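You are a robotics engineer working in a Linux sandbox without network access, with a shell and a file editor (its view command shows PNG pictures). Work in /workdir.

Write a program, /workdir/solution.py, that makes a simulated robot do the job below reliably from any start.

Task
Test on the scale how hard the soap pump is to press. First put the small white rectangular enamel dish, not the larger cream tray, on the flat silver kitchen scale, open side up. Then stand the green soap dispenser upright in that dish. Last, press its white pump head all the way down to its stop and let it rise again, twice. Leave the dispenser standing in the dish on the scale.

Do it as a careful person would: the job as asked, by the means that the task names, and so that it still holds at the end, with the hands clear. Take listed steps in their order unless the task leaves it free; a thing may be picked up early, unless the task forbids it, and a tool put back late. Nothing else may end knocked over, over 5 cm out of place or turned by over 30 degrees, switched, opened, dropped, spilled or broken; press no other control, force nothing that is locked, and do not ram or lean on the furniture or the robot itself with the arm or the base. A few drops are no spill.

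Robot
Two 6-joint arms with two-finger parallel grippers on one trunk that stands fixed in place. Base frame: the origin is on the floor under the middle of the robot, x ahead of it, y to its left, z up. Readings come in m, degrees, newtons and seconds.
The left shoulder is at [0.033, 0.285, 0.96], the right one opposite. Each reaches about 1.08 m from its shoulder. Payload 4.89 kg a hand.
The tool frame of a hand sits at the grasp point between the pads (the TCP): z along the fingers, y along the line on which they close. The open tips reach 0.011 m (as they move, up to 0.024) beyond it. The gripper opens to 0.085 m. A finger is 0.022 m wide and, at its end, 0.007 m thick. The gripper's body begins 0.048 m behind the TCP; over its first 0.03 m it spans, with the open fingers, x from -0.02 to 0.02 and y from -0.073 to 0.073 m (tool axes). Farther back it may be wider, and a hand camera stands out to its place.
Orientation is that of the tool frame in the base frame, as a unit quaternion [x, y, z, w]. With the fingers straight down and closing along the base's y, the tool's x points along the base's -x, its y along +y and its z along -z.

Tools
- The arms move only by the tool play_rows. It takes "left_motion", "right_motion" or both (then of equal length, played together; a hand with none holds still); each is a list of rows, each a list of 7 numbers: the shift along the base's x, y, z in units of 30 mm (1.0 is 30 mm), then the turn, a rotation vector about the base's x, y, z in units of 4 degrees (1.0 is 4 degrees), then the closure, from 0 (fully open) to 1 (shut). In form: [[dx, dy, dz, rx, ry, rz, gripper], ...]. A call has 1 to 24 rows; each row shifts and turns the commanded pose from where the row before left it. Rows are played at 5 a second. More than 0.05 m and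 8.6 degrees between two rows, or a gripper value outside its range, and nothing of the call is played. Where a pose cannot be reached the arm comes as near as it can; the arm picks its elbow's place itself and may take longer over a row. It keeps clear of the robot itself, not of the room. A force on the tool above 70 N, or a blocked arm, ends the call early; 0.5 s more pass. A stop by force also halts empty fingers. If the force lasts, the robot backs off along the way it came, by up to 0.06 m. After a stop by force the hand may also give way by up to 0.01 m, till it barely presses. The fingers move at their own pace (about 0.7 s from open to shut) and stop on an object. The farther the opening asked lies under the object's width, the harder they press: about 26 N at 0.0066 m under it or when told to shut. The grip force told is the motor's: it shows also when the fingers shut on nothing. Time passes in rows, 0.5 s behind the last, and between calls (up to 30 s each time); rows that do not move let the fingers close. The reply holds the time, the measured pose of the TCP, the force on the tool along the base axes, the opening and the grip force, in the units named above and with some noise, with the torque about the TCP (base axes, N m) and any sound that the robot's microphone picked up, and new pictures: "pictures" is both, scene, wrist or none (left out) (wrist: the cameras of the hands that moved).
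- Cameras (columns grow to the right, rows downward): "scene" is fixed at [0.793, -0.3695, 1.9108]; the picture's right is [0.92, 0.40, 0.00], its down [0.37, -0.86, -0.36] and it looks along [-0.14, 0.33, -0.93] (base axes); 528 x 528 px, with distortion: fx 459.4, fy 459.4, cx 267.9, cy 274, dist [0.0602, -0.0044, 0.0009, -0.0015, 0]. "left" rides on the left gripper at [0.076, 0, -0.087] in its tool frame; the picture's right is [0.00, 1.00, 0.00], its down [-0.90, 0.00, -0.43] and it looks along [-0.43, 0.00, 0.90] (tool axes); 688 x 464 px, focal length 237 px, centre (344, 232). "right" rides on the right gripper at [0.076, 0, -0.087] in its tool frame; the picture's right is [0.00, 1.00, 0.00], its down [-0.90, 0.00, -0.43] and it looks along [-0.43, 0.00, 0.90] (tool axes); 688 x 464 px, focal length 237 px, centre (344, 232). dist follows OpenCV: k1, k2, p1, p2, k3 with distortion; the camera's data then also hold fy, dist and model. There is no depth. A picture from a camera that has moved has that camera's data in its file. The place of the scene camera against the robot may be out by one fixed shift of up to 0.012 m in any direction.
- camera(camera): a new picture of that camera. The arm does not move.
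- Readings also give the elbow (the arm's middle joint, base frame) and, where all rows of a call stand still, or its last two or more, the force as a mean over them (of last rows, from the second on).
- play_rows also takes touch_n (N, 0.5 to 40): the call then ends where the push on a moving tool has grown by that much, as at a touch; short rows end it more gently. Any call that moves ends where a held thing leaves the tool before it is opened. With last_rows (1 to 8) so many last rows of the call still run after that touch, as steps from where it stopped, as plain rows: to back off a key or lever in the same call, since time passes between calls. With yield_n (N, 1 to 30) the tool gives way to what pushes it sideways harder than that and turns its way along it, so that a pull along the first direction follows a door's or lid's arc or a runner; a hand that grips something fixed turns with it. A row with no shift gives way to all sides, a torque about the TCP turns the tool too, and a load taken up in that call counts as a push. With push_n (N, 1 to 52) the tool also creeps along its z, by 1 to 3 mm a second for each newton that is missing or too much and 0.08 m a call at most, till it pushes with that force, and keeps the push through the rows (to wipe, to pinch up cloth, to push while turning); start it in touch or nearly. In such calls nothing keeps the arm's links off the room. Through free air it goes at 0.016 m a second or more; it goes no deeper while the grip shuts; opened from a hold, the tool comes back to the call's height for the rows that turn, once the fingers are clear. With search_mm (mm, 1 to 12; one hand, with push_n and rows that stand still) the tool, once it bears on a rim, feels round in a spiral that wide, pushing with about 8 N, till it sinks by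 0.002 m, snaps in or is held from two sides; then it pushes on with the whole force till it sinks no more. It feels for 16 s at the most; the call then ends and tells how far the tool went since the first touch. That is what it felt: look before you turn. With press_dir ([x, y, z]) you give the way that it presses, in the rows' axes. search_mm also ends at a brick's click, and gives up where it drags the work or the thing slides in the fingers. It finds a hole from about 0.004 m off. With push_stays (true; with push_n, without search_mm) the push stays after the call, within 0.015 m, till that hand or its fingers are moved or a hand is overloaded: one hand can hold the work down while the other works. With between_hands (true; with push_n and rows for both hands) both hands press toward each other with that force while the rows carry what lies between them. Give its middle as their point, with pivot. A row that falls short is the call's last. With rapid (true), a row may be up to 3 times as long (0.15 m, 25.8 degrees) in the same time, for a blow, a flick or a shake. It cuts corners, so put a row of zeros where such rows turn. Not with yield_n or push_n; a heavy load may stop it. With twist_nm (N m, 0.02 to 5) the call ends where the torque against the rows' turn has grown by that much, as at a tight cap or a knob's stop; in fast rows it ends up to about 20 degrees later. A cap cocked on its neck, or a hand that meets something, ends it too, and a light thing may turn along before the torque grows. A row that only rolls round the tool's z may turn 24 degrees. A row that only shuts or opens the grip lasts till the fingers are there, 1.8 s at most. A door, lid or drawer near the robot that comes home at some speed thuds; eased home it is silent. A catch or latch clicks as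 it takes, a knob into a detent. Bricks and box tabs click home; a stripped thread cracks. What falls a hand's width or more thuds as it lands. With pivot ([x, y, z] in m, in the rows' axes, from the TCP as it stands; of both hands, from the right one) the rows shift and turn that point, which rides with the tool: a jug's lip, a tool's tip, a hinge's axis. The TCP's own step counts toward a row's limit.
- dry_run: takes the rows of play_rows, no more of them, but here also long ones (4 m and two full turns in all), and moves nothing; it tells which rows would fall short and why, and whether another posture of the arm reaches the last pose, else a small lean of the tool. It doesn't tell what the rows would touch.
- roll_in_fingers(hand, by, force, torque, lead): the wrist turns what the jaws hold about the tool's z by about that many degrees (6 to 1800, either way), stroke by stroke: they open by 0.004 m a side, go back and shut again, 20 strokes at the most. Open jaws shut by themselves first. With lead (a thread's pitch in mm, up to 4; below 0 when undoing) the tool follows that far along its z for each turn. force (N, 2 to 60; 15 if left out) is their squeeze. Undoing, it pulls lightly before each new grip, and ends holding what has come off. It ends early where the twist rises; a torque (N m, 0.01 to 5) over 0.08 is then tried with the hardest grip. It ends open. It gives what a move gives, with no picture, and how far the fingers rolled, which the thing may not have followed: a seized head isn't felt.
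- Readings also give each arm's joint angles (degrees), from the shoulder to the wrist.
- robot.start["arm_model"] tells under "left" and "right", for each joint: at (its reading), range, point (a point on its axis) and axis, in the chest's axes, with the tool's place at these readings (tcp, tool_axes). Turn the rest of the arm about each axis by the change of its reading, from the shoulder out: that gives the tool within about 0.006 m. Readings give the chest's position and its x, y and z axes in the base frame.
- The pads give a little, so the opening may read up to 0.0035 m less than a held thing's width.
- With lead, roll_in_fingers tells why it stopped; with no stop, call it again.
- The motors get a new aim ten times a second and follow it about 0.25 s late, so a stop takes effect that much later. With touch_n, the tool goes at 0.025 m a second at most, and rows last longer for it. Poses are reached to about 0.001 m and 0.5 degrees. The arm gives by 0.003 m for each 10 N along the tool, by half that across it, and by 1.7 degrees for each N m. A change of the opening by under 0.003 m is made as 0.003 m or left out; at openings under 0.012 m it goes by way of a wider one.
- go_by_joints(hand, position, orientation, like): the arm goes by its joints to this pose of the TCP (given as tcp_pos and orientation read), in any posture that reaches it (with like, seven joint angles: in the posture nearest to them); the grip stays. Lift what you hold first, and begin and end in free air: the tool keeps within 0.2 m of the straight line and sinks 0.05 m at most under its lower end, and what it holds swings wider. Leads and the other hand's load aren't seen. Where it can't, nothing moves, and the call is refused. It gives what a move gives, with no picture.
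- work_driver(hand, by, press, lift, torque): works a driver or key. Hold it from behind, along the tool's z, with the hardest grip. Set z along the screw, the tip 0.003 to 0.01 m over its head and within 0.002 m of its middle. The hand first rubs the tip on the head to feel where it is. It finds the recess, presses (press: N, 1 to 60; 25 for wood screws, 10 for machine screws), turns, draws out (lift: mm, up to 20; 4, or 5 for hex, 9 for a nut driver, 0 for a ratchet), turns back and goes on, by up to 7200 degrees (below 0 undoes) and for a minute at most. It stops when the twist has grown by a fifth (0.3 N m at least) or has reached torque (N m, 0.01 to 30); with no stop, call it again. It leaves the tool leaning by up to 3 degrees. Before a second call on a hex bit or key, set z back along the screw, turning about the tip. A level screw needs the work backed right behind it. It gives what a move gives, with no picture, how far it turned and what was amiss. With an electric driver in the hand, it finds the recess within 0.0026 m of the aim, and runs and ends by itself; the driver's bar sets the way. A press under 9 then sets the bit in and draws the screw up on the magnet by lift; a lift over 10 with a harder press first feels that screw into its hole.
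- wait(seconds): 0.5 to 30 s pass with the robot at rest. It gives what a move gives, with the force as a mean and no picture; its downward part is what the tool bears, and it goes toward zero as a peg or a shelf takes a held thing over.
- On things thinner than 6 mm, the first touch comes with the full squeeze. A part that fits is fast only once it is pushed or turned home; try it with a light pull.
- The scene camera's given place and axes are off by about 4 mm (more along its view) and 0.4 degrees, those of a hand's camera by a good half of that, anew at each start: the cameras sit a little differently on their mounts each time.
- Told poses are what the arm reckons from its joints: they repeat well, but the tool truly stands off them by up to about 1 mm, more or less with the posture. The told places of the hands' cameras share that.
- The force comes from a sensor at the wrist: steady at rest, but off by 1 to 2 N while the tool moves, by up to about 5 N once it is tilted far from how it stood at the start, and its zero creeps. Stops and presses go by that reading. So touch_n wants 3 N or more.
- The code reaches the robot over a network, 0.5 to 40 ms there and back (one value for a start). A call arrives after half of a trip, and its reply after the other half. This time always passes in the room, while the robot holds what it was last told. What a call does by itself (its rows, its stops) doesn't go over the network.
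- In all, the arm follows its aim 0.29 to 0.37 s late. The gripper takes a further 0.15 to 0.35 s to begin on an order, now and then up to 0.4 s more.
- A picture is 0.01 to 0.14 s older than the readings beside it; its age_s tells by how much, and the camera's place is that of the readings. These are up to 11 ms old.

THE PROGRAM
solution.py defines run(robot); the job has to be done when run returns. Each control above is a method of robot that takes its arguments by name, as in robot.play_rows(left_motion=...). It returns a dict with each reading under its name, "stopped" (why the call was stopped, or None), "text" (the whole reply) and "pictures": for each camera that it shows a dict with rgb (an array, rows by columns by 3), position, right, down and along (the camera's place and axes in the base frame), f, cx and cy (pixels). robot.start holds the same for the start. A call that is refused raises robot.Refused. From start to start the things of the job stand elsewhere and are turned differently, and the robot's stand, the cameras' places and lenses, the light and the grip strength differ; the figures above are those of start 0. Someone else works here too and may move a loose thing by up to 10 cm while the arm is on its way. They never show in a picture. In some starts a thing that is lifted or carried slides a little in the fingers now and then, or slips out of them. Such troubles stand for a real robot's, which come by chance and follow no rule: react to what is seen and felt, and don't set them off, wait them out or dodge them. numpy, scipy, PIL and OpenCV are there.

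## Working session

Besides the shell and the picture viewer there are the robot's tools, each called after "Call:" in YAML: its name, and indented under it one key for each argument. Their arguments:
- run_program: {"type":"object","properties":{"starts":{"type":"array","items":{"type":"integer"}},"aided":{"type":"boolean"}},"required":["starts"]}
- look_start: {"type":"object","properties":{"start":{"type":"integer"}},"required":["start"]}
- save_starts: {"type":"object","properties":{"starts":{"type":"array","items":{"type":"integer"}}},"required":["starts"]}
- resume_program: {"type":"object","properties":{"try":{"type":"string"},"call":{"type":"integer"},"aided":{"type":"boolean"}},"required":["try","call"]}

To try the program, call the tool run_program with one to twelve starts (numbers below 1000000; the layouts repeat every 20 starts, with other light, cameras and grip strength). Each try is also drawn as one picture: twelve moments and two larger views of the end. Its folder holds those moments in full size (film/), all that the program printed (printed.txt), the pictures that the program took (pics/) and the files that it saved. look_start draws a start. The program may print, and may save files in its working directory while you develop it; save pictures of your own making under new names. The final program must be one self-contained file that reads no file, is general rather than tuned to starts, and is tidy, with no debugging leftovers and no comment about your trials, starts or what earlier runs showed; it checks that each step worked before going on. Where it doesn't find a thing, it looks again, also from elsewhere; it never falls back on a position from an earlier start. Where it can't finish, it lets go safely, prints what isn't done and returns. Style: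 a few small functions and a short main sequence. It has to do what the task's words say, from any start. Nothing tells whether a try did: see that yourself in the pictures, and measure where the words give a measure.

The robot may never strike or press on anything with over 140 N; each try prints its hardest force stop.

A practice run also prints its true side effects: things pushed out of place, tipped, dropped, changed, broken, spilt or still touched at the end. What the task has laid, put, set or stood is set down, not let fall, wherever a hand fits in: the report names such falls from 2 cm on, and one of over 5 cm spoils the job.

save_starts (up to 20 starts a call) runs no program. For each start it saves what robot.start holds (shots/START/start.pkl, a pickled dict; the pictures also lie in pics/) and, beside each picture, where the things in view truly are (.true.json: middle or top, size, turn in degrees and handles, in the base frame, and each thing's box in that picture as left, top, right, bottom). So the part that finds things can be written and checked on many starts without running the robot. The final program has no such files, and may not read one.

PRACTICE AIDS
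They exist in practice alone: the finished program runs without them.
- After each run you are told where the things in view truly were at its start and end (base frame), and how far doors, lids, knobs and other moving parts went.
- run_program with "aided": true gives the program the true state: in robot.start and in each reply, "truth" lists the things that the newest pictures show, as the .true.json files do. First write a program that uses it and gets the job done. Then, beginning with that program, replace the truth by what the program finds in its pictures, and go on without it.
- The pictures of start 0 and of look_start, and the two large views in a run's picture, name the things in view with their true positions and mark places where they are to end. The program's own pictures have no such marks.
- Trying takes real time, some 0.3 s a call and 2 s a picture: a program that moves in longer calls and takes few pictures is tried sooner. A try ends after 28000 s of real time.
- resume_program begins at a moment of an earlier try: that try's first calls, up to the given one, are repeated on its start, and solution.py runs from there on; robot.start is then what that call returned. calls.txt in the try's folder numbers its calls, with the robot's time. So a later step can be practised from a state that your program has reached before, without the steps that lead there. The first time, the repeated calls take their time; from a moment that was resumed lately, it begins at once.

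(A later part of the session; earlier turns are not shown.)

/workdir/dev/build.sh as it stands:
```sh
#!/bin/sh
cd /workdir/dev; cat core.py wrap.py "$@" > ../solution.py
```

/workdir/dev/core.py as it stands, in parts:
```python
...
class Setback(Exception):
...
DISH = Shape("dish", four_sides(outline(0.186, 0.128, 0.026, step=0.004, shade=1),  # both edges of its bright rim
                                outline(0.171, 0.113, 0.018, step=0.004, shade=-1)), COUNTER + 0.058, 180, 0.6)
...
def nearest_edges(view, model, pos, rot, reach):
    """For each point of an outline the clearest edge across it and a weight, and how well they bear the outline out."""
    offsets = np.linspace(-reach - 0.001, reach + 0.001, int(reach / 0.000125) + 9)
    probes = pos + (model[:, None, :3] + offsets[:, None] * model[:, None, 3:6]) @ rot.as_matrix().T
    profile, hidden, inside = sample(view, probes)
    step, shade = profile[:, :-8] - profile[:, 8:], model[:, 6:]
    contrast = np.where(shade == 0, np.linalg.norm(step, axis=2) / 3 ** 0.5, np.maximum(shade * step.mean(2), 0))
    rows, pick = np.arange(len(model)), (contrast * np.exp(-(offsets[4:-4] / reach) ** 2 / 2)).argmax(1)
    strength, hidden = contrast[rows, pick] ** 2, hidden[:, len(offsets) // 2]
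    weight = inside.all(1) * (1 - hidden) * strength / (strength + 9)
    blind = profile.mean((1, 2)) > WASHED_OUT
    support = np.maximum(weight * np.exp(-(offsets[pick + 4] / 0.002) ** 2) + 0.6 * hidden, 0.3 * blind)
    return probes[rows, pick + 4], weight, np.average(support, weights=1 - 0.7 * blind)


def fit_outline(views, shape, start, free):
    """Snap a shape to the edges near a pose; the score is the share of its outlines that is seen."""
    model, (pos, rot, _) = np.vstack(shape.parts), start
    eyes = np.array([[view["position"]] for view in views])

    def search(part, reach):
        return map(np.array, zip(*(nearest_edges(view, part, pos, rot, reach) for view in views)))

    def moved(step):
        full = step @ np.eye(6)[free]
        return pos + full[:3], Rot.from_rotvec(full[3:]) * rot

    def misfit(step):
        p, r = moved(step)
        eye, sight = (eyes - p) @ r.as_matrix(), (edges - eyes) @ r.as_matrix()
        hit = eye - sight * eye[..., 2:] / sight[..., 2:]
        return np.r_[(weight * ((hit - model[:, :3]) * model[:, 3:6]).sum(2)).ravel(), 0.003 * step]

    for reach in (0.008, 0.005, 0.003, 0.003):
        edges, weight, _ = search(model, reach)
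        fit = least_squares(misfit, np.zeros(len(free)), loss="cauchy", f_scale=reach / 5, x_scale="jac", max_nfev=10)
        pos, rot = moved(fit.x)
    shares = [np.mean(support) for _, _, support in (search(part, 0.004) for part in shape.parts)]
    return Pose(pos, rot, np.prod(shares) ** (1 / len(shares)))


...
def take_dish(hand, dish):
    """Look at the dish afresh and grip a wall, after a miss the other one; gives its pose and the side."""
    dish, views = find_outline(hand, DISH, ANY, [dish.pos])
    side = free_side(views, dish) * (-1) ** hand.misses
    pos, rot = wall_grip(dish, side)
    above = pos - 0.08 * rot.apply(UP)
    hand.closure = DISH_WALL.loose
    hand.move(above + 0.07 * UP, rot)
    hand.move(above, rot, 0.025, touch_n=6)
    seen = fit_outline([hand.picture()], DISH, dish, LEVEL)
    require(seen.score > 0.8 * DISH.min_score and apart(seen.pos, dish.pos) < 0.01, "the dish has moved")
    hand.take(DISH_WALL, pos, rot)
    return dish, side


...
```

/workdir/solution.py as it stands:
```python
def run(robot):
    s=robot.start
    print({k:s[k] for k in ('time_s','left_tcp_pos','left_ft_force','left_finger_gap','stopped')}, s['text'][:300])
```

View /workdir/dev/b.png

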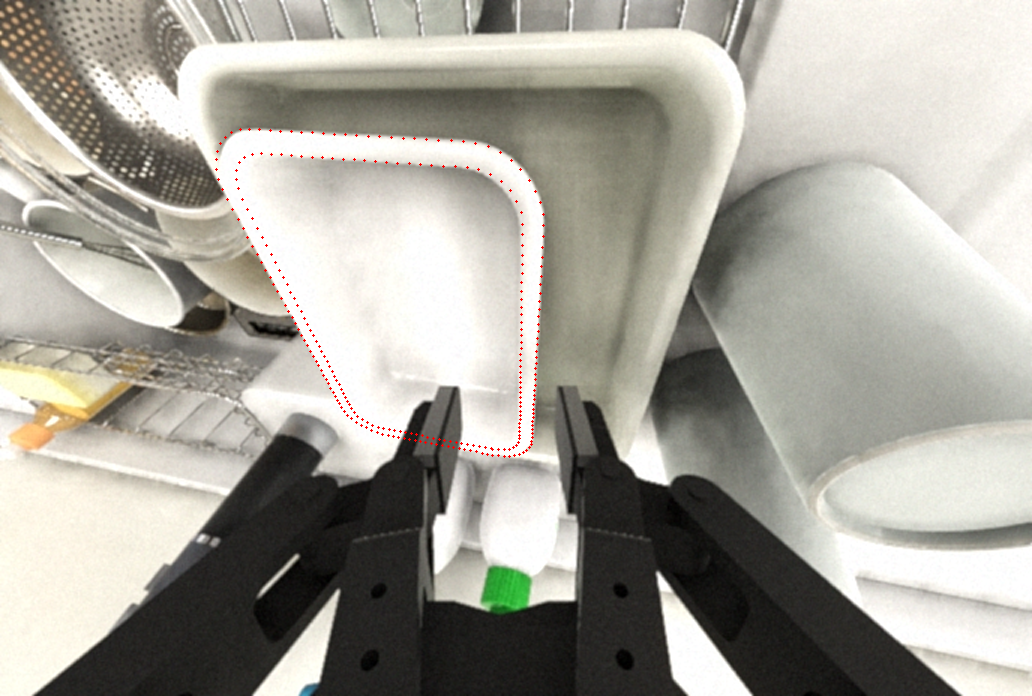

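```bash
cd /workdir/dev; python - <<'E'
s=open('core.py').read()
def rep(a,b):
    global s
    assert s.count(a)==1,(s.count(a),a)
    s=s.replace(a,b)
rep('''    shares = [np.mean(support) for _, _, support in (search(part, 0.004) for part in shape.parts)]
''','''    shares = [share.mean() for _, _, share in (search(part, 0.004) for part in shape.parts)]
''')
rep('''"""For each point of an outline the clearest edge across it and a weight, and how well they bear the outline out."""''','''"""The clearest edge across each point of an outline, its weight, and the share of the outline that is seen."""''')
rep("seen.score > 0.8 * DISH.min_score and","seen.score > 0.6 * DISH.min_score and")
open('core.py','w').write(s)
E
./build.sh; cat summ.py
```

```text
import sys,glob,re,numpy as np
S={}
for d in sorted(sum([glob.glob(p) for p in sys.argv[1:]],[])):
    L=open(d+'/log.txt').read().splitlines();o=d.split('/')[-1]
    for l in L:
        m=re.match(r'\s*(\d+) \d+s (\w) \[(.*?)\] F \[(.*?)\] g (\S+) \{.touch_n.: 4',l)
        if m:o+=f' | {m[2]} z{m[3].split()[-1]} g{m[5]}'
        if l.startswith('!!!!'):o+=' '+l[3:60]
        if 'held thing' in l:o+=' LEFT@'+l[:4]
        m=re.match(r'\s+(\w+) (\w+) \[.*? t(\d+) s([\d.-]+)( ERR \[(.*?)\])?',l)
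        if m: S.setdefault((m[1],m[2],prev if m[1]=='spot_outline' else ''),[]).append((float(m[4]),int(m[3]),np.abs(eval(m[6] or '0,0')).max()))
        if ' pic ' in l: prev=l.split()[2]
    print(o)
for k,v in S.items():
    v=np.array(v);print(k,len(v),'score',v[:,0].min(),np.median(v[:,0]),'tilt',v[:,1].max(),'err',v[:,2].max())
```

Call:
run_program:
  starts: [105,272,216,258,239,287,290,294,215]
  aided: true

```text
start 105: the program ran to its end; ended at 204 s after 140 calls; force stops 0; side effects: none; picture: runs/030_start105/film.png
truly, at the start (base frame, m): white enamel dish middle [0.77, -0.393, 0.883], turned -91.0 degrees; kitchen scale pan top [0.698, 0.03, 0.868], turned -90.0 degrees; soap dispenser middle [0.703, 0.289, 0.918], turned 67.0 degrees; soap dispenser pump middle [0.699, 0.28, 1.008], slid to -0.0 (shut 0.0, open 0.013); glass tumbler middle [0.596, -0.318, 0.901], turned -90.0 degrees; glass tumbler middle [0.603, -0.404, 0.901], turned -90.0 degrees; kitchen scale tare button middle [0.594, -0.025, 0.869], slid to -0.0 (shut 0.0, open 0.002); tall white cup middle [0.736, -0.215, 0.909], turned -90.0 degrees
truly, at the end (base frame, m): white enamel dish middle [0.7, 0.024, 0.891], turned -90.0 degrees; kitchen scale pan top [0.698, 0.03, 0.868], turned -90.0 degrees; soap dispenser middle [0.699, 0.021, 0.94], turned 8.0 degrees; soap dispenser pump middle [0.689, 0.019, 1.03], slid to -0.0 (shut 0.0, open 0.013); glass tumbler middle [0.603, -0.404, 0.901], turned -90.0 degrees; glass tumbler middle [0.596, -0.318, 0.901], turned -90.0 degrees
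truly, parts that move: soap dispenser pump slides from 0 (shut) to 13 (open) mm: -0 at the start, -0 to 13 on the way, -0 at the end; kitchen scale tare button slides from 0 (shut) to 2 (open) mm: -0 at the start, -0 to -0 on the way, -0 at the end; top linen unit drawer slides from 0 (shut) to 495 (open) mm: 0 at the start, 0 to 0 on the way, 0 at the end; tap spout turns from 0 (shut) to -55 (open) degrees: 0 at the start, 0 to 0 on the way, 0 at the end; blue spray trigger turns from 0 (shut) to 20 (open) degrees: -0 at the start, -0 to -0 on the way, -0 at the end; tap lever turns from 0 (shut) to 50 (open) degrees: 0 at the start, 0 to 0 on the way, 0 at the end; water heat dial turns from 0 (shut) to 120 (open) degrees: 0 at the start, 0 to 0 on the way, 0 at the end; rinse water key slides from 0 (shut) to 3 (open) mm: -0 at the start, -0 to -0 on the way, -0 at the end
Done. The pump reached its stop at no more than 20 N.

start 272: the program ran to its end; ended at 199 s after 142 calls; force stops 0; side effects: none; picture: runs/030_start272/film.png
truly, at the start (base frame, m): white enamel dish middle [0.77, -0.343, 0.883], turned -91.0 degrees; kitchen scale pan top [0.698, 0.08, 0.868], turned -90.0 degrees; soap dispenser middle [0.767, 0.403, 0.918], turned -71.0 degrees; soap dispenser pump middle [0.764, 0.412, 1.008], slid to -0.0 (shut 0.0, open 0.013); glass tumbler middle [0.596, -0.268, 0.901], turned -90.0 degrees; kitchen scale tare button middle [0.594, 0.025, 0.869], slid to -0.0 (shut 0.0, open 0.002); glass tumbler middle [0.603, -0.354, 0.901], turned -90.0 degrees; tall white cup middle [0.736, -0.165, 0.909], turned -90.0 degrees
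truly, at the end (base frame, m): white enamel dish middle [0.7, 0.079, 0.891], turned -90.0 degrees; kitchen scale pan top [0.698, 0.08, 0.868], turned -90.0 degrees; soap dispenser middle [0.701, 0.081, 0.94], turned -2.0 degrees; soap dispenser pump middle [0.691, 0.081, 1.03], slid to -0.0 (shut 0.0, open 0.013); glass tumbler middle [0.603, -0.354, 0.901], turned -90.0 degrees; glass tumbler middle [0.596, -0.268, 0.901], turned -90.0 degrees
truly, parts that move: soap dispenser pump slides from 0 (shut) to 13 (open) mm: -0 at the start, -0 to 13 on the way, -0 at the end; kitchen scale tare button slides from 0 (shut) to 2 (open) mm: -0 at the start, -0 to -0 on the way, -0 at the end; top linen unit drawer slides from 0 (shut) to 495 (open) mm: 0 at the start, 0 to 0 on the way, 0 at the end; water heat dial turns from 0 (shut) to 120 (open) degrees: 0 at the start, 0 to 0 on the way, 0 at the end; blue spray trigger turns from 0 (shut) to 20 (open) degrees: -0 at the start, -0 to -0 on the way, -0 at the end; tap spout turns from 0 (shut) to -55 (open) degrees: 0 at the start, 0 to 0 on the way, 0 at the end; tap lever turns from 0 (shut) to 50 (open) degrees: 0 at the start, 0 to 0 on the way, 0 at the end; warm water key slides from 0 (shut) to 3 (open) mm: -0 at the start, -0 to -0 on the way, -0 at the end
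Done. The pump reached its stop at no more than 20 N.

start 216: the program ran to its end; ended at 194 s after 114 calls; force stops 0; side effects: none; picture: runs/030_start216/film.png
truly, at the start (base frame, m): white enamel dish middle [0.82, -0.293, 0.883], turned -91.0 degrees; kitchen scale pan top [0.748, 0.13, 0.868], turned -90.0 degrees; soap dispenser middle [0.738, 0.354, 0.918], turned -25.0 degrees; soap dispenser pump middle [0.729, 0.358, 1.008], slid to -0.0 (shut 0.0, open 0.013); glass tumbler middle [0.646, -0.218, 0.901], turned -90.0 degrees; glass tumbler middle [0.652, -0.304, 0.901], turned -90.0 degrees; tall white cup middle [0.786, -0.115, 0.909], turned -90.0 degrees; kitchen scale tare button middle [0.644, 0.075, 0.869], slid to -0.0 (shut 0.0, open 0.002); wire draining rack middle [0.773, -0.27, 0.853], turned -90.0 degrees; cream enamel tray middle [0.817, -0.268, 0.877], turned -89.0 degrees
truly, at the end (base frame, m): white enamel dish middle [0.749, 0.122, 0.891], turned -70.0 degrees; kitchen scale pan top [0.748, 0.13, 0.868], turned -90.0 degrees; soap dispenser middle [0.745, 0.12, 0.94], turned 19.0 degrees; soap dispenser pump middle [0.736, 0.117, 1.03], slid to -0.0 (shut 0.0, open 0.013); glass tumbler middle [0.652, -0.304, 0.901], turned -90.0 degrees; glass tumbler middle [0.646, -0.218, 0.901], turned -90.0 degrees
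truly, parts that move: soap dispenser pump slides from 0 (shut) to 13 (open) mm: -0 at the start, -0 to 13 on the way, -0 at the end; kitchen scale tare button slides from 0 (shut) to 2 (open) mm: -0 at the start, -0 to -0 on the way, -0 at the end; top linen unit drawer slides from 0 (shut) to 495 (open) mm: 0 at the start, 0 to 0 on the way, 0 at the end; blue spray trigger turns from 0 (shut) to 20 (open) degrees: -0 at the start, -0 to -0 on the way, -0 at the end; tap spout turns from 0 (shut) to -55 (open) degrees: 0 at the start, 0 to 0 on the way, 0 at the end; tap lever turns from 0 (shut) to 50 (open) degrees: 0 at the start, 0 to 0 on the way, 0 at the end; water heat dial turns from 0 (shut) to 120 (open) degrees: 0 at the start, 0 to 0 on the way, 0 at the end; rinse water key slides from 0 (shut) to 3 (open) mm: -0 at the start, -0 to -0 on the way, -0 at the end
Done. The pump reached its stop at no more than 16 N.

start 258: the program ran to its end; ended at 195 s after 96 calls; force stops 0; side effects: none; picture: runs/030_start258/film.png
truly, at the start (base frame, m): white enamel dish middle [0.72, -0.343, 0.883], turned -91.0 degrees; kitchen scale pan top [0.648, 0.08, 0.868], turned -90.0 degrees; soap dispenser middle [0.783, 0.385, 0.918], turned 6.0 degrees; soap dispenser pump middle [0.773, 0.384, 1.008], slid to -0.0 (shut 0.0, open 0.013); glass tumbler middle [0.546, -0.268, 0.901], turned -90.0 degrees; tall white cup middle [0.686, -0.165, 0.909], turned -90.0 degrees; glass tumbler middle [0.552, -0.354, 0.901], turned -90.0 degrees; kitchen scale tare button middle [0.544, 0.025, 0.869], slid to -0.0 (shut 0.0, open 0.002); tall white cup middle [0.786, -0.165, 0.909], turned -90.0 degrees; kitchen scale middle [0.63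, 0.08, 0.859], turned -90.0 degrees
truly, at the end (base frame, m): white enamel dish middle [0.65, 0.079, 0.891], turned -90.0 degrees; kitchen scale pan top [0.648, 0.08, 0.868], turned -90.0 degrees; soap dispenser middle [0.651, 0.077, 0.94], turned -1.0 degrees; soap dispenser pump middle [0.641, 0.077, 1.03], slid to -0.0 (shut 0.0, open 0.013); glass tumbler middle [0.552, -0.354, 0.901], turned -90.0 degrees; glass tumbler middle [0.546, -0.268, 0.901], turned -90.0 degrees; tap spout middle [0.81, -0.576, 1.194], turned to 0.0 degrees (shut 0.0, open -55.0)
truly, parts that move: soap dispenser pump slides from 0 (shut) to 13 (open) mm: -0 at the start, -0 to 13 on the way, -0 at the end; kitchen scale tare button slides from 0 (shut) to 2 (open) mm: -0 at the start, -0 to -0 on the way, -0 at the end; tap spout turns from 0 (shut) to -55 (open) degrees: 0 at the start, 0 to 0 on the way, 0 at the end; top linen unit drawer slides from 0 (shut) to 495 (open) mm: 0 at the start, 0 to 0 on the way, 0 at the end; water heat dial turns from 0 (shut) to 120 (open) degrees: 0 at the start, 0 to 0 on the way, 0 at the end; blue spray trigger turns from 0 (shut) to 20 (open) degrees: -0 at the start, -0 to -0 on the way, -0 at the end; green spray trigger turns from 0 (shut) to 20 (open) degrees: -0 at the start, -0 to -0 on the way, -0 at the end; tap lever turns from 0 (shut) to 50 (open) degrees: 0 at the start, 0 to 0 on the way, 0 at the end
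Done. The pump reached its stop at no more than 16 N.

start 239: the program ran to its end; ended at 191 s after 150 calls; force stops 0; side effects: none; picture: runs/030_start239/film.png
truly, at the start (base frame, m): white enamel dish middle [0.77, -0.343, 0.883], turned -91.0 degrees; kitchen scale pan top [0.698, 0.08, 0.868], turned -90.0 degrees; soap dispenser middle [0.615, 0.314, 0.918], turned -133.0 degrees; soap dispenser pump middle [0.622, 0.321, 1.008], slid to -0.0 (shut 0.0, open 0.013); glass tumbler middle [0.596, -0.268, 0.901], turned -90.0 degrees; glass tumbler middle [0.602, -0.354, 0.901], turned -90.0 degrees
truly, at the end (base frame, m): white enamel dish middle [0.698, 0.075, 0.891], turned -90.0 degrees; kitchen scale pan top [0.698, 0.08, 0.868], turned -90.0 degrees; soap dispenser middle [0.702, 0.07, 0.94], turned -178.0 degrees; soap dispenser pump middle [0.712, 0.07, 1.03], slid to -0.0 (shut 0.0, open 0.013); glass tumbler middle [0.602, -0.354, 0.901], turned -90.0 degrees; glass tumbler middle [0.596, -0.268, 0.901], turned -90.0 degrees
truly, parts that move: soap dispenser pump slides from 0 (shut) to 13 (open) mm: -0 at the start, -0 to 13 on the way, -0 at the end; kitchen scale tare button slides from 0 (shut) to 2 (open) mm: -0 at the start, -0 to -0 on the way, -0 at the end; top linen unit drawer slides from 0 (shut) to 495 (open) mm: 0 at the start, 0 to 0 on the way, 0 at the end; blue spray trigger turns from 0 (shut) to 20 (open) degrees: -0 at the start, -0 to -0 on the way, -0 at the end; green spray trigger turns from 0 (shut) to 20 (open) degrees: -0 at the start, -0 to -0 on the way, -0 at the end; tap spout turns from 0 (shut) to -55 (open) degrees: 0 at the start, 0 to 0 on the way, 0 at the end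; tap lever turns from 0 (shut) to 50 (open) degrees: 0 at the start, 0 to 0 on the way, 0 at the end; water heat dial turns from 0 (shut) to 120 (open) degrees: 0 at the start, 0 to 0 on the way, 0 at the end
Done. The pump reached its stop at no more than 16 N.

start 287: the program ran to its end; ended at 199 s after 113 calls; force stops 0; side effects: none; picture: runs/030_start287/film.png
truly, at the start (base frame, m): white enamel dish middle [0.82, -0.293, 0.883], turned -91.0 degrees; kitchen scale pan top [0.748, 0.13, 0.868], turned -90.0 degrees; soap dispenser middle [0.891, 0.337, 0.918], turned -72.0 degrees; soap dispenser pump middle [0.888, 0.346, 1.008], slid to -0.0 (shut 0.0, open 0.013); glass tumbler middle [0.646, -0.218, 0.901], turned -90.0 degrees; glass tumbler middle [0.652, -0.304, 0.901], turned -90.0 degrees; tall white cup middle [0.786, -0.115, 0.909], turned -90.0 degrees; wire draining rack middle [0.773, -0.27, 0.853], turned -90.0 degrees
truly, at the end (base frame, m): white enamel dish middle [0.749, 0.128, 0.891], turned -70.0 degrees; kitchen scale pan top [0.748, 0.13, 0.868], turned -90.0 degrees; soap dispenser middle [0.747, 0.127, 0.94], turned 21.0 degrees; soap dispenser pump middle [0.738, 0.123, 1.03], slid to -0.0 (shut 0.0, open 0.013); glass tumbler middle [0.652, -0.304, 0.901], turned -90.0 degrees; glass tumbler middle [0.646, -0.218, 0.901], turned -90.0 degrees
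truly, parts that move: soap dispenser pump slides from 0 (shut) to 13 (open) mm: -0 at the start, -0 to 13 on the way, -0 at the end; kitchen scale tare button slides from 0 (shut) to 2 (open) mm: -0 at the start, -0 to -0 on the way, -0 at the end; top linen unit drawer slides from 0 (shut) to 495 (open) mm: 0 at the start, 0 to 0 on the way, 0 at the end; tap spout turns from 0 (shut) to -55 (open) degrees: 0 at the start, 0 to 0 on the way, 0 at the end; water heat dial turns from 0 (shut) to 120 (open) degrees: 0 at the start, 0 to 0 on the way, 0 at the end; blue spray trigger turns from 0 (shut) to 20 (open) degrees: -0 at the start, -0 to -0 on the way, -0 at the end; tap lever turns from 0 (shut) to 50 (open) degrees: 0 at the start, 0 to 0 on the way, 0 at the end; rinse water key slides from 0 (shut) to 3 (open) mm: -0 at the start, -0 to -0 on the way, -0 at the end
Done. The pump reached its stop at no more than 16 N.

start 290: the program ran to its end; ended at 200 s after 96 calls; force stops 0; side effects: none; picture: runs/030_start290/film.png
truly, at the start (base frame, m): white enamel dish middle [0.77, -0.293, 0.883], turned -91.0 degrees; kitchen scale pan top [0.698, 0.13, 0.868], turned -90.0 degrees; soap dispenser middle [0.857, 0.246, 0.918], turned 36.0 degrees; soap dispenser pump middle [0.849, 0.24, 1.008], slid to -0.0 (shut 0.0, open 0.013); glass tumbler middle [0.596, -0.218, 0.901], turned -90.0 degrees; kitchen scale tare button middle [0.594, 0.075, 0.869], slid to -0.0 (shut 0.0, open 0.002); glass tumbler middle [0.603, -0.304, 0.901], turned -90.0 degrees; kitchen scale middle [0.68, 0.13, 0.859], turned -90.0 degrees; tall white cup middle [0.736, -0.115, 0.909], turned -90.0 degrees
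truly, at the end (base frame, m): white enamel dish middle [0.699, 0.127, 0.891], turned -90.0 degrees; kitchen scale pan top [0.698, 0.13, 0.868], turned -90.0 degrees; soap dispenser middle [0.701, 0.123, 0.94], turned 8.0 degrees; soap dispenser pump middle [0.692, 0.121, 1.03], slid to -0.0 (shut 0.0, open 0.013); glass tumbler middle [0.603, -0.304, 0.901], turned -90.0 degrees; glass tumbler middle [0.596, -0.218, 0.901], turned -90.0 degrees
truly, parts that move: soap dispenser pump slides from 0 (shut) to 13 (open) mm: -0 at the start, -0 to 13 on the way, -0 at the end; kitchen scale tare button slides from 0 (shut) to 2 (open) mm: -0 at the start, -0 to -0 on the way, -0 at the end; top linen unit drawer slides from 0 (shut) to 495 (open) mm: 0 at the start, 0 to 0 on the way, 0 at the end; blue spray trigger turns from 0 (shut) to 20 (open) degrees: -0 at the start, -0 to -0 on the way, -0 at the end; tap spout turns from 0 (shut) to -55 (open) degrees: 0 at the start, 0 to 0 on the way, 0 at the end; tap lever turns from 0 (shut) to 50 (open) degrees: 0 at the start, 0 to 0 on the way, 0 at the end; water heat dial turns from 0 (shut) to 120 (open) degrees: 0 at the start, 0 to 0 on the way, 0 at the end; rinse water key slides from 0 (shut) to 3 (open) mm: -0 at the start, -0 to -0 on the way, -0 at the end
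Done. The pump reached its stop at no more than 20 N.

start 294: the program ran to its end; ended at 230 s after 118 calls; force stops 0; side effects: none; picture: runs/030_start294/film.png
truly, at the start (base frame, m): white enamel dish middle [0.77, -0.393, 0.883], turned -91.0 degrees; kitchen scale pan top [0.698, 0.03, 0.868], turned -90.0 degrees; soap dispenser middle [0.538, 0.291, 0.918], turned -39.0 degrees; soap dispenser pump middle [0.53, 0.297, 1.008], slid to -0.0 (shut 0.0, open 0.013); glass tumbler middle [0.596, -0.318, 0.901], turned -90.0 degrees; glass tumbler middle [0.602, -0.404, 0.901], turned -90.0 degrees; tall white cup middle [0.736, -0.215, 0.909], turned -90.0 degrees; wire draining rack middle [0.723, -0.37, 0.853], turned -90.0 degrees; cream enamel tray middle [0.767, -0.368, 0.877], turned -89.0 degrees; tall white cup middle [0.836, -0.215, 0.909], turned -90.0 degrees; tap spout middle [0.86, -0.626, 1.194], turned to 0.0 degrees (shut 0.0, open -55.0); kitchen scale tare button middle [0.594, -0.025, 0.869], slid to -0.0 (shut 0.0, open 0.002)
truly, at the end (base frame, m): white enamel dish middle [0.699, 0.026, 0.891], turned -90.0 degrees; kitchen scale pan top [0.698, 0.03, 0.868], turned -90.0 degrees; soap dispenser middle [0.696, 0.028, 0.94], turned 8.0 degrees; soap dispenser pump middle [0.686, 0.026, 1.03], slid to -0.0 (shut 0.0, open 0.013); glass tumbler middle [0.602, -0.404, 0.901], turned -90.0 degrees; glass tumbler middle [0.596, -0.318, 0.901], turned -90.0 degrees
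truly, parts that move: soap dispenser pump slides from 0 (shut) to 13 (open) mm: -0 at the start, -0 to 13 on the way, -0 at the end; tap spout turns from 0 (shut) to -55 (open) degrees: 0 at the start, 0 to 0 on the way, 0 at the end; kitchen scale tare button slides from 0 (shut) to 2 (open) mm: -0 at the start, -0 to -0 on the way, -0 at the end; top linen unit drawer slides from 0 (shut) to 495 (open) mm: 0 at the start, 0 to 0 on the way, 0 at the end; blue spray trigger turns from 0 (shut) to 20 (open) degrees: -0 at the start, -0 to -0 on the way, -0 at the end; green spray trigger turns from 0 (shut) to 20 (open) degrees: -0 at the start, -0 to -0 on the way, -0 at the end; tap lever turns from 0 (shut) to 50 (open) degrees: 0 at the start, 0 to 0 on the way, 0 at the end; water heat dial turns from 0 (shut) to 120 (open) degrees: 0 at the start, 0 to 0 on the way, 0 at the end
Setback in standing the dispenser in the dish: the dispenser slid in the fingers.
Done. The pump reached its stop at no more than 16 N.

start 215: the program ran to its end; ended at 193 s after 97 calls; force stops 0; side effects: none; picture: runs/030_start215/film.png
truly, at the start (base frame, m): white enamel dish middle [0.72, -0.343, 0.883], turned -91.0 degrees; kitchen scale pan top [0.648, 0.08, 0.868], turned -90.0 degrees; soap dispenser middle [0.487, 0.359, 0.918], turned 54.0 degrees; soap dispenser pump middle [0.481, 0.351, 1.008], slid to -0.0 (shut 0.0, open 0.013); glass tumbler middle [0.546, -0.268, 0.901], turned -90.0 degrees; glass tumbler middle [0.552, -0.354, 0.901], turned -90.0 degrees; tall white cup middle [0.686, -0.165, 0.909], turned -90.0 degrees; wire draining rack middle [0.673, -0.32, 0.853], turned -90.0 degrees; cream enamel tray middle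 [0.717, -0.318, 0.877], turned -89.0 degrees; tall white cup middle [0.786, -0.165, 0.909], turned -90.0 degrees; kitchen scale tare button middle [0.544, 0.025, 0.869], slid to -0.0 (shut 0.0, open 0.002)
truly, at the end (base frame, m): white enamel dish middle [0.648, 0.078, 0.891], turned -90.0 degrees; kitchen scale pan top [0.648, 0.08, 0.868], turned -90.0 degrees; soap dispenser middle [0.649, 0.076, 0.94], turned 6.0 degrees; soap dispenser pump middle [0.639, 0.075, 1.03], slid to -0.0 (shut 0.0, open 0.013); glass tumbler middle [0.552, -0.354, 0.901], turned -90.0 degrees; glass tumbler middle [0.546, -0.268, 0.901], turned -90.0 degrees; tap spout middle [0.81, -0.576, 1.194], turned to 0.0 degrees (shut 0.0, open -55.0)
truly, parts that move: soap dispenser pump slides from 0 (shut) to 13 (open) mm: -0 at the start, -0 to 13 on the way, -0 at the end; kitchen scale tare button slides from 0 (shut) to 2 (open) mm: -0 at the start, -0 to -0 on the way, -0 at the end; tap spout turns from 0 (shut) to -55 (open) degrees: 0 at the start, 0 to 0 on the way, 0 at the end; top linen unit drawer slides from 0 (shut) to 495 (open) mm: 0 at the start, 0 to 0 on the way, 0 at the end; blue spray trigger turns from 0 (shut) to 20 (open) degrees: -0 at the start, -0 to -0 on the way, -0 at the end; tap lever turns from 0 (shut) to 50 (open) degrees: 0 at the start, 0 to 0 on the way, 0 at the end; water heat dial turns from 0 (shut) to 120 (open) degrees: 0 at the start, 0 to 0 on the way, 0 at the end; rinse water key slides from 0 (shut) to 3 (open) mm: -0 at the start, -0 to -0 on the way, -0 at the end
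Done. The pump reached its stop at no more than 16 N.
```

```bash
cd /workdir; python dev/summ.py 'runs/030_*'; grep -h "spot_outline dish" runs/030_*/log.txt | awk '{print $8}' | sort | tr '\n' ' '; echo; grep -h "spot_outline scale" runs/030_*/log.txt | awk '{print $8}' | sort | tr '\n' ' '; echo; grep -h "in-hand" runs/030_*/log.txt | cut -c1-100
```

```text
030_start105
030_start215
030_start216
030_start239
030_start258
030_start272
030_start287
030_start290
030_start294 ! the dispenser slid in the fingers
('spot_outline', 'scale', 'scene') 9 score 0.68 0.74 tilt 0.0 err 16.0
('spot_outline', 'scale', 'right') 19 score 0.76 0.85 tilt 0.0 err 5.0
('spot_outline', 'dish', 'right') 37 score 0.2 0.78 tilt 15.0 err 456.0
('spot_outline', 'dish', 'scene') 9 score 0.73 0.82 tilt 0.0 err 19.0
('spot_outline', 'tray', 'right') 9 score 0.71 0.8 tilt 0.0 err 0.0
('fit_outline', 'dish', '') 9 score 0.6 0.64 tilt 2.0 err 3.0
('spot_dispenser', 'bottle', '') 28 score 0.85 0.915 tilt 0.0 err 4.0
('refit_dispenser', 'bottle', '') 28 score 0.75 0.835 tilt 0.0 err 3.0
('spot_outline', 'dish', 'left') 27 score 0.59 0.73 tilt 1.0 err 6.0
s0.20 s0.21 s0.22 s0.22 s0.22 s0.25 s0.27 s0.27 s0.30 s0.59 s0.68 s0.69 s0.69 s0.70 s0.70 s0.70 s0.71 s0.71 s0.71 s0.72 s0.72 s0.72 s0.73 s0.73 s0.73 s0.73 s0.73 s0.73 s0.73 s0.73 s0.73 s0.74 s0.74 s0.74 s0.74 s0.74 s0.74 s0.74 s0.75 s0.75 s0.76 s0.77 s0.77 s0.77 s0.78 s0.78 s0.78 s0.79 s0.79 s0.79 s0.80 s0.80 s0.80 s0.81 s0.82 s0.82 s0.82 s0.82 s0.83 s0.83 s0.84 s0.84 s0.84 s0.84 s0.85 s0.85 s0.85 s0.86 s0.86 s0.87 s0.89 s0.89 s0.90 
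s0.68 s0.69 s0.71 s0.72 s0.74 s0.74 s0.76 s0.76 s0.77 s0.78 s0.78 s0.79 s0.81 s0.81 s0.82 s0.83 s0.84 s0.84 s0.85 s0.85 s0.85 s0.85 s0.86 s0.86 s0.86 s0.86 s0.87 s0.88 
      in-hand bottle [697, 20, 949] h7 t3 s0.91 ERR [2, -2, -14] y-1 tt0
      in-hand bottle [647, 81, 957] h8 t2 s0.95 ERR [1, 2, -7] y2 tt0
      in-hand bottle [747, 116, 955] h16 t2 s0.94 ERR [4, -2, -9] y-2 tt1
      in-hand bottle [697, 73, 954] h5 t3 s0.94 ERR [1, 2, -11] y3 tt0
      in-hand bottle [645, 85, 959] h4 t1 s0.92 ERR [-2, 4, -4] y4 tt0
      in-hand bottle [697, 79, 955] h-2 t3 s0.94 ERR [-1, -3, -10] y0 tt1
      in-hand bottle [745, 128, 957] h23 t2 s0.94 ERR [0, 1, -7] y2 tt0
      in-hand bottle [700, 132, 951] h8 t2 s0.91 ERR [0, 3, -14] y-1 tt1
      in-hand bottle [698, 26, 943] h10 t2 s0.91 ERR [2, -2, -13] y2 tt0
```

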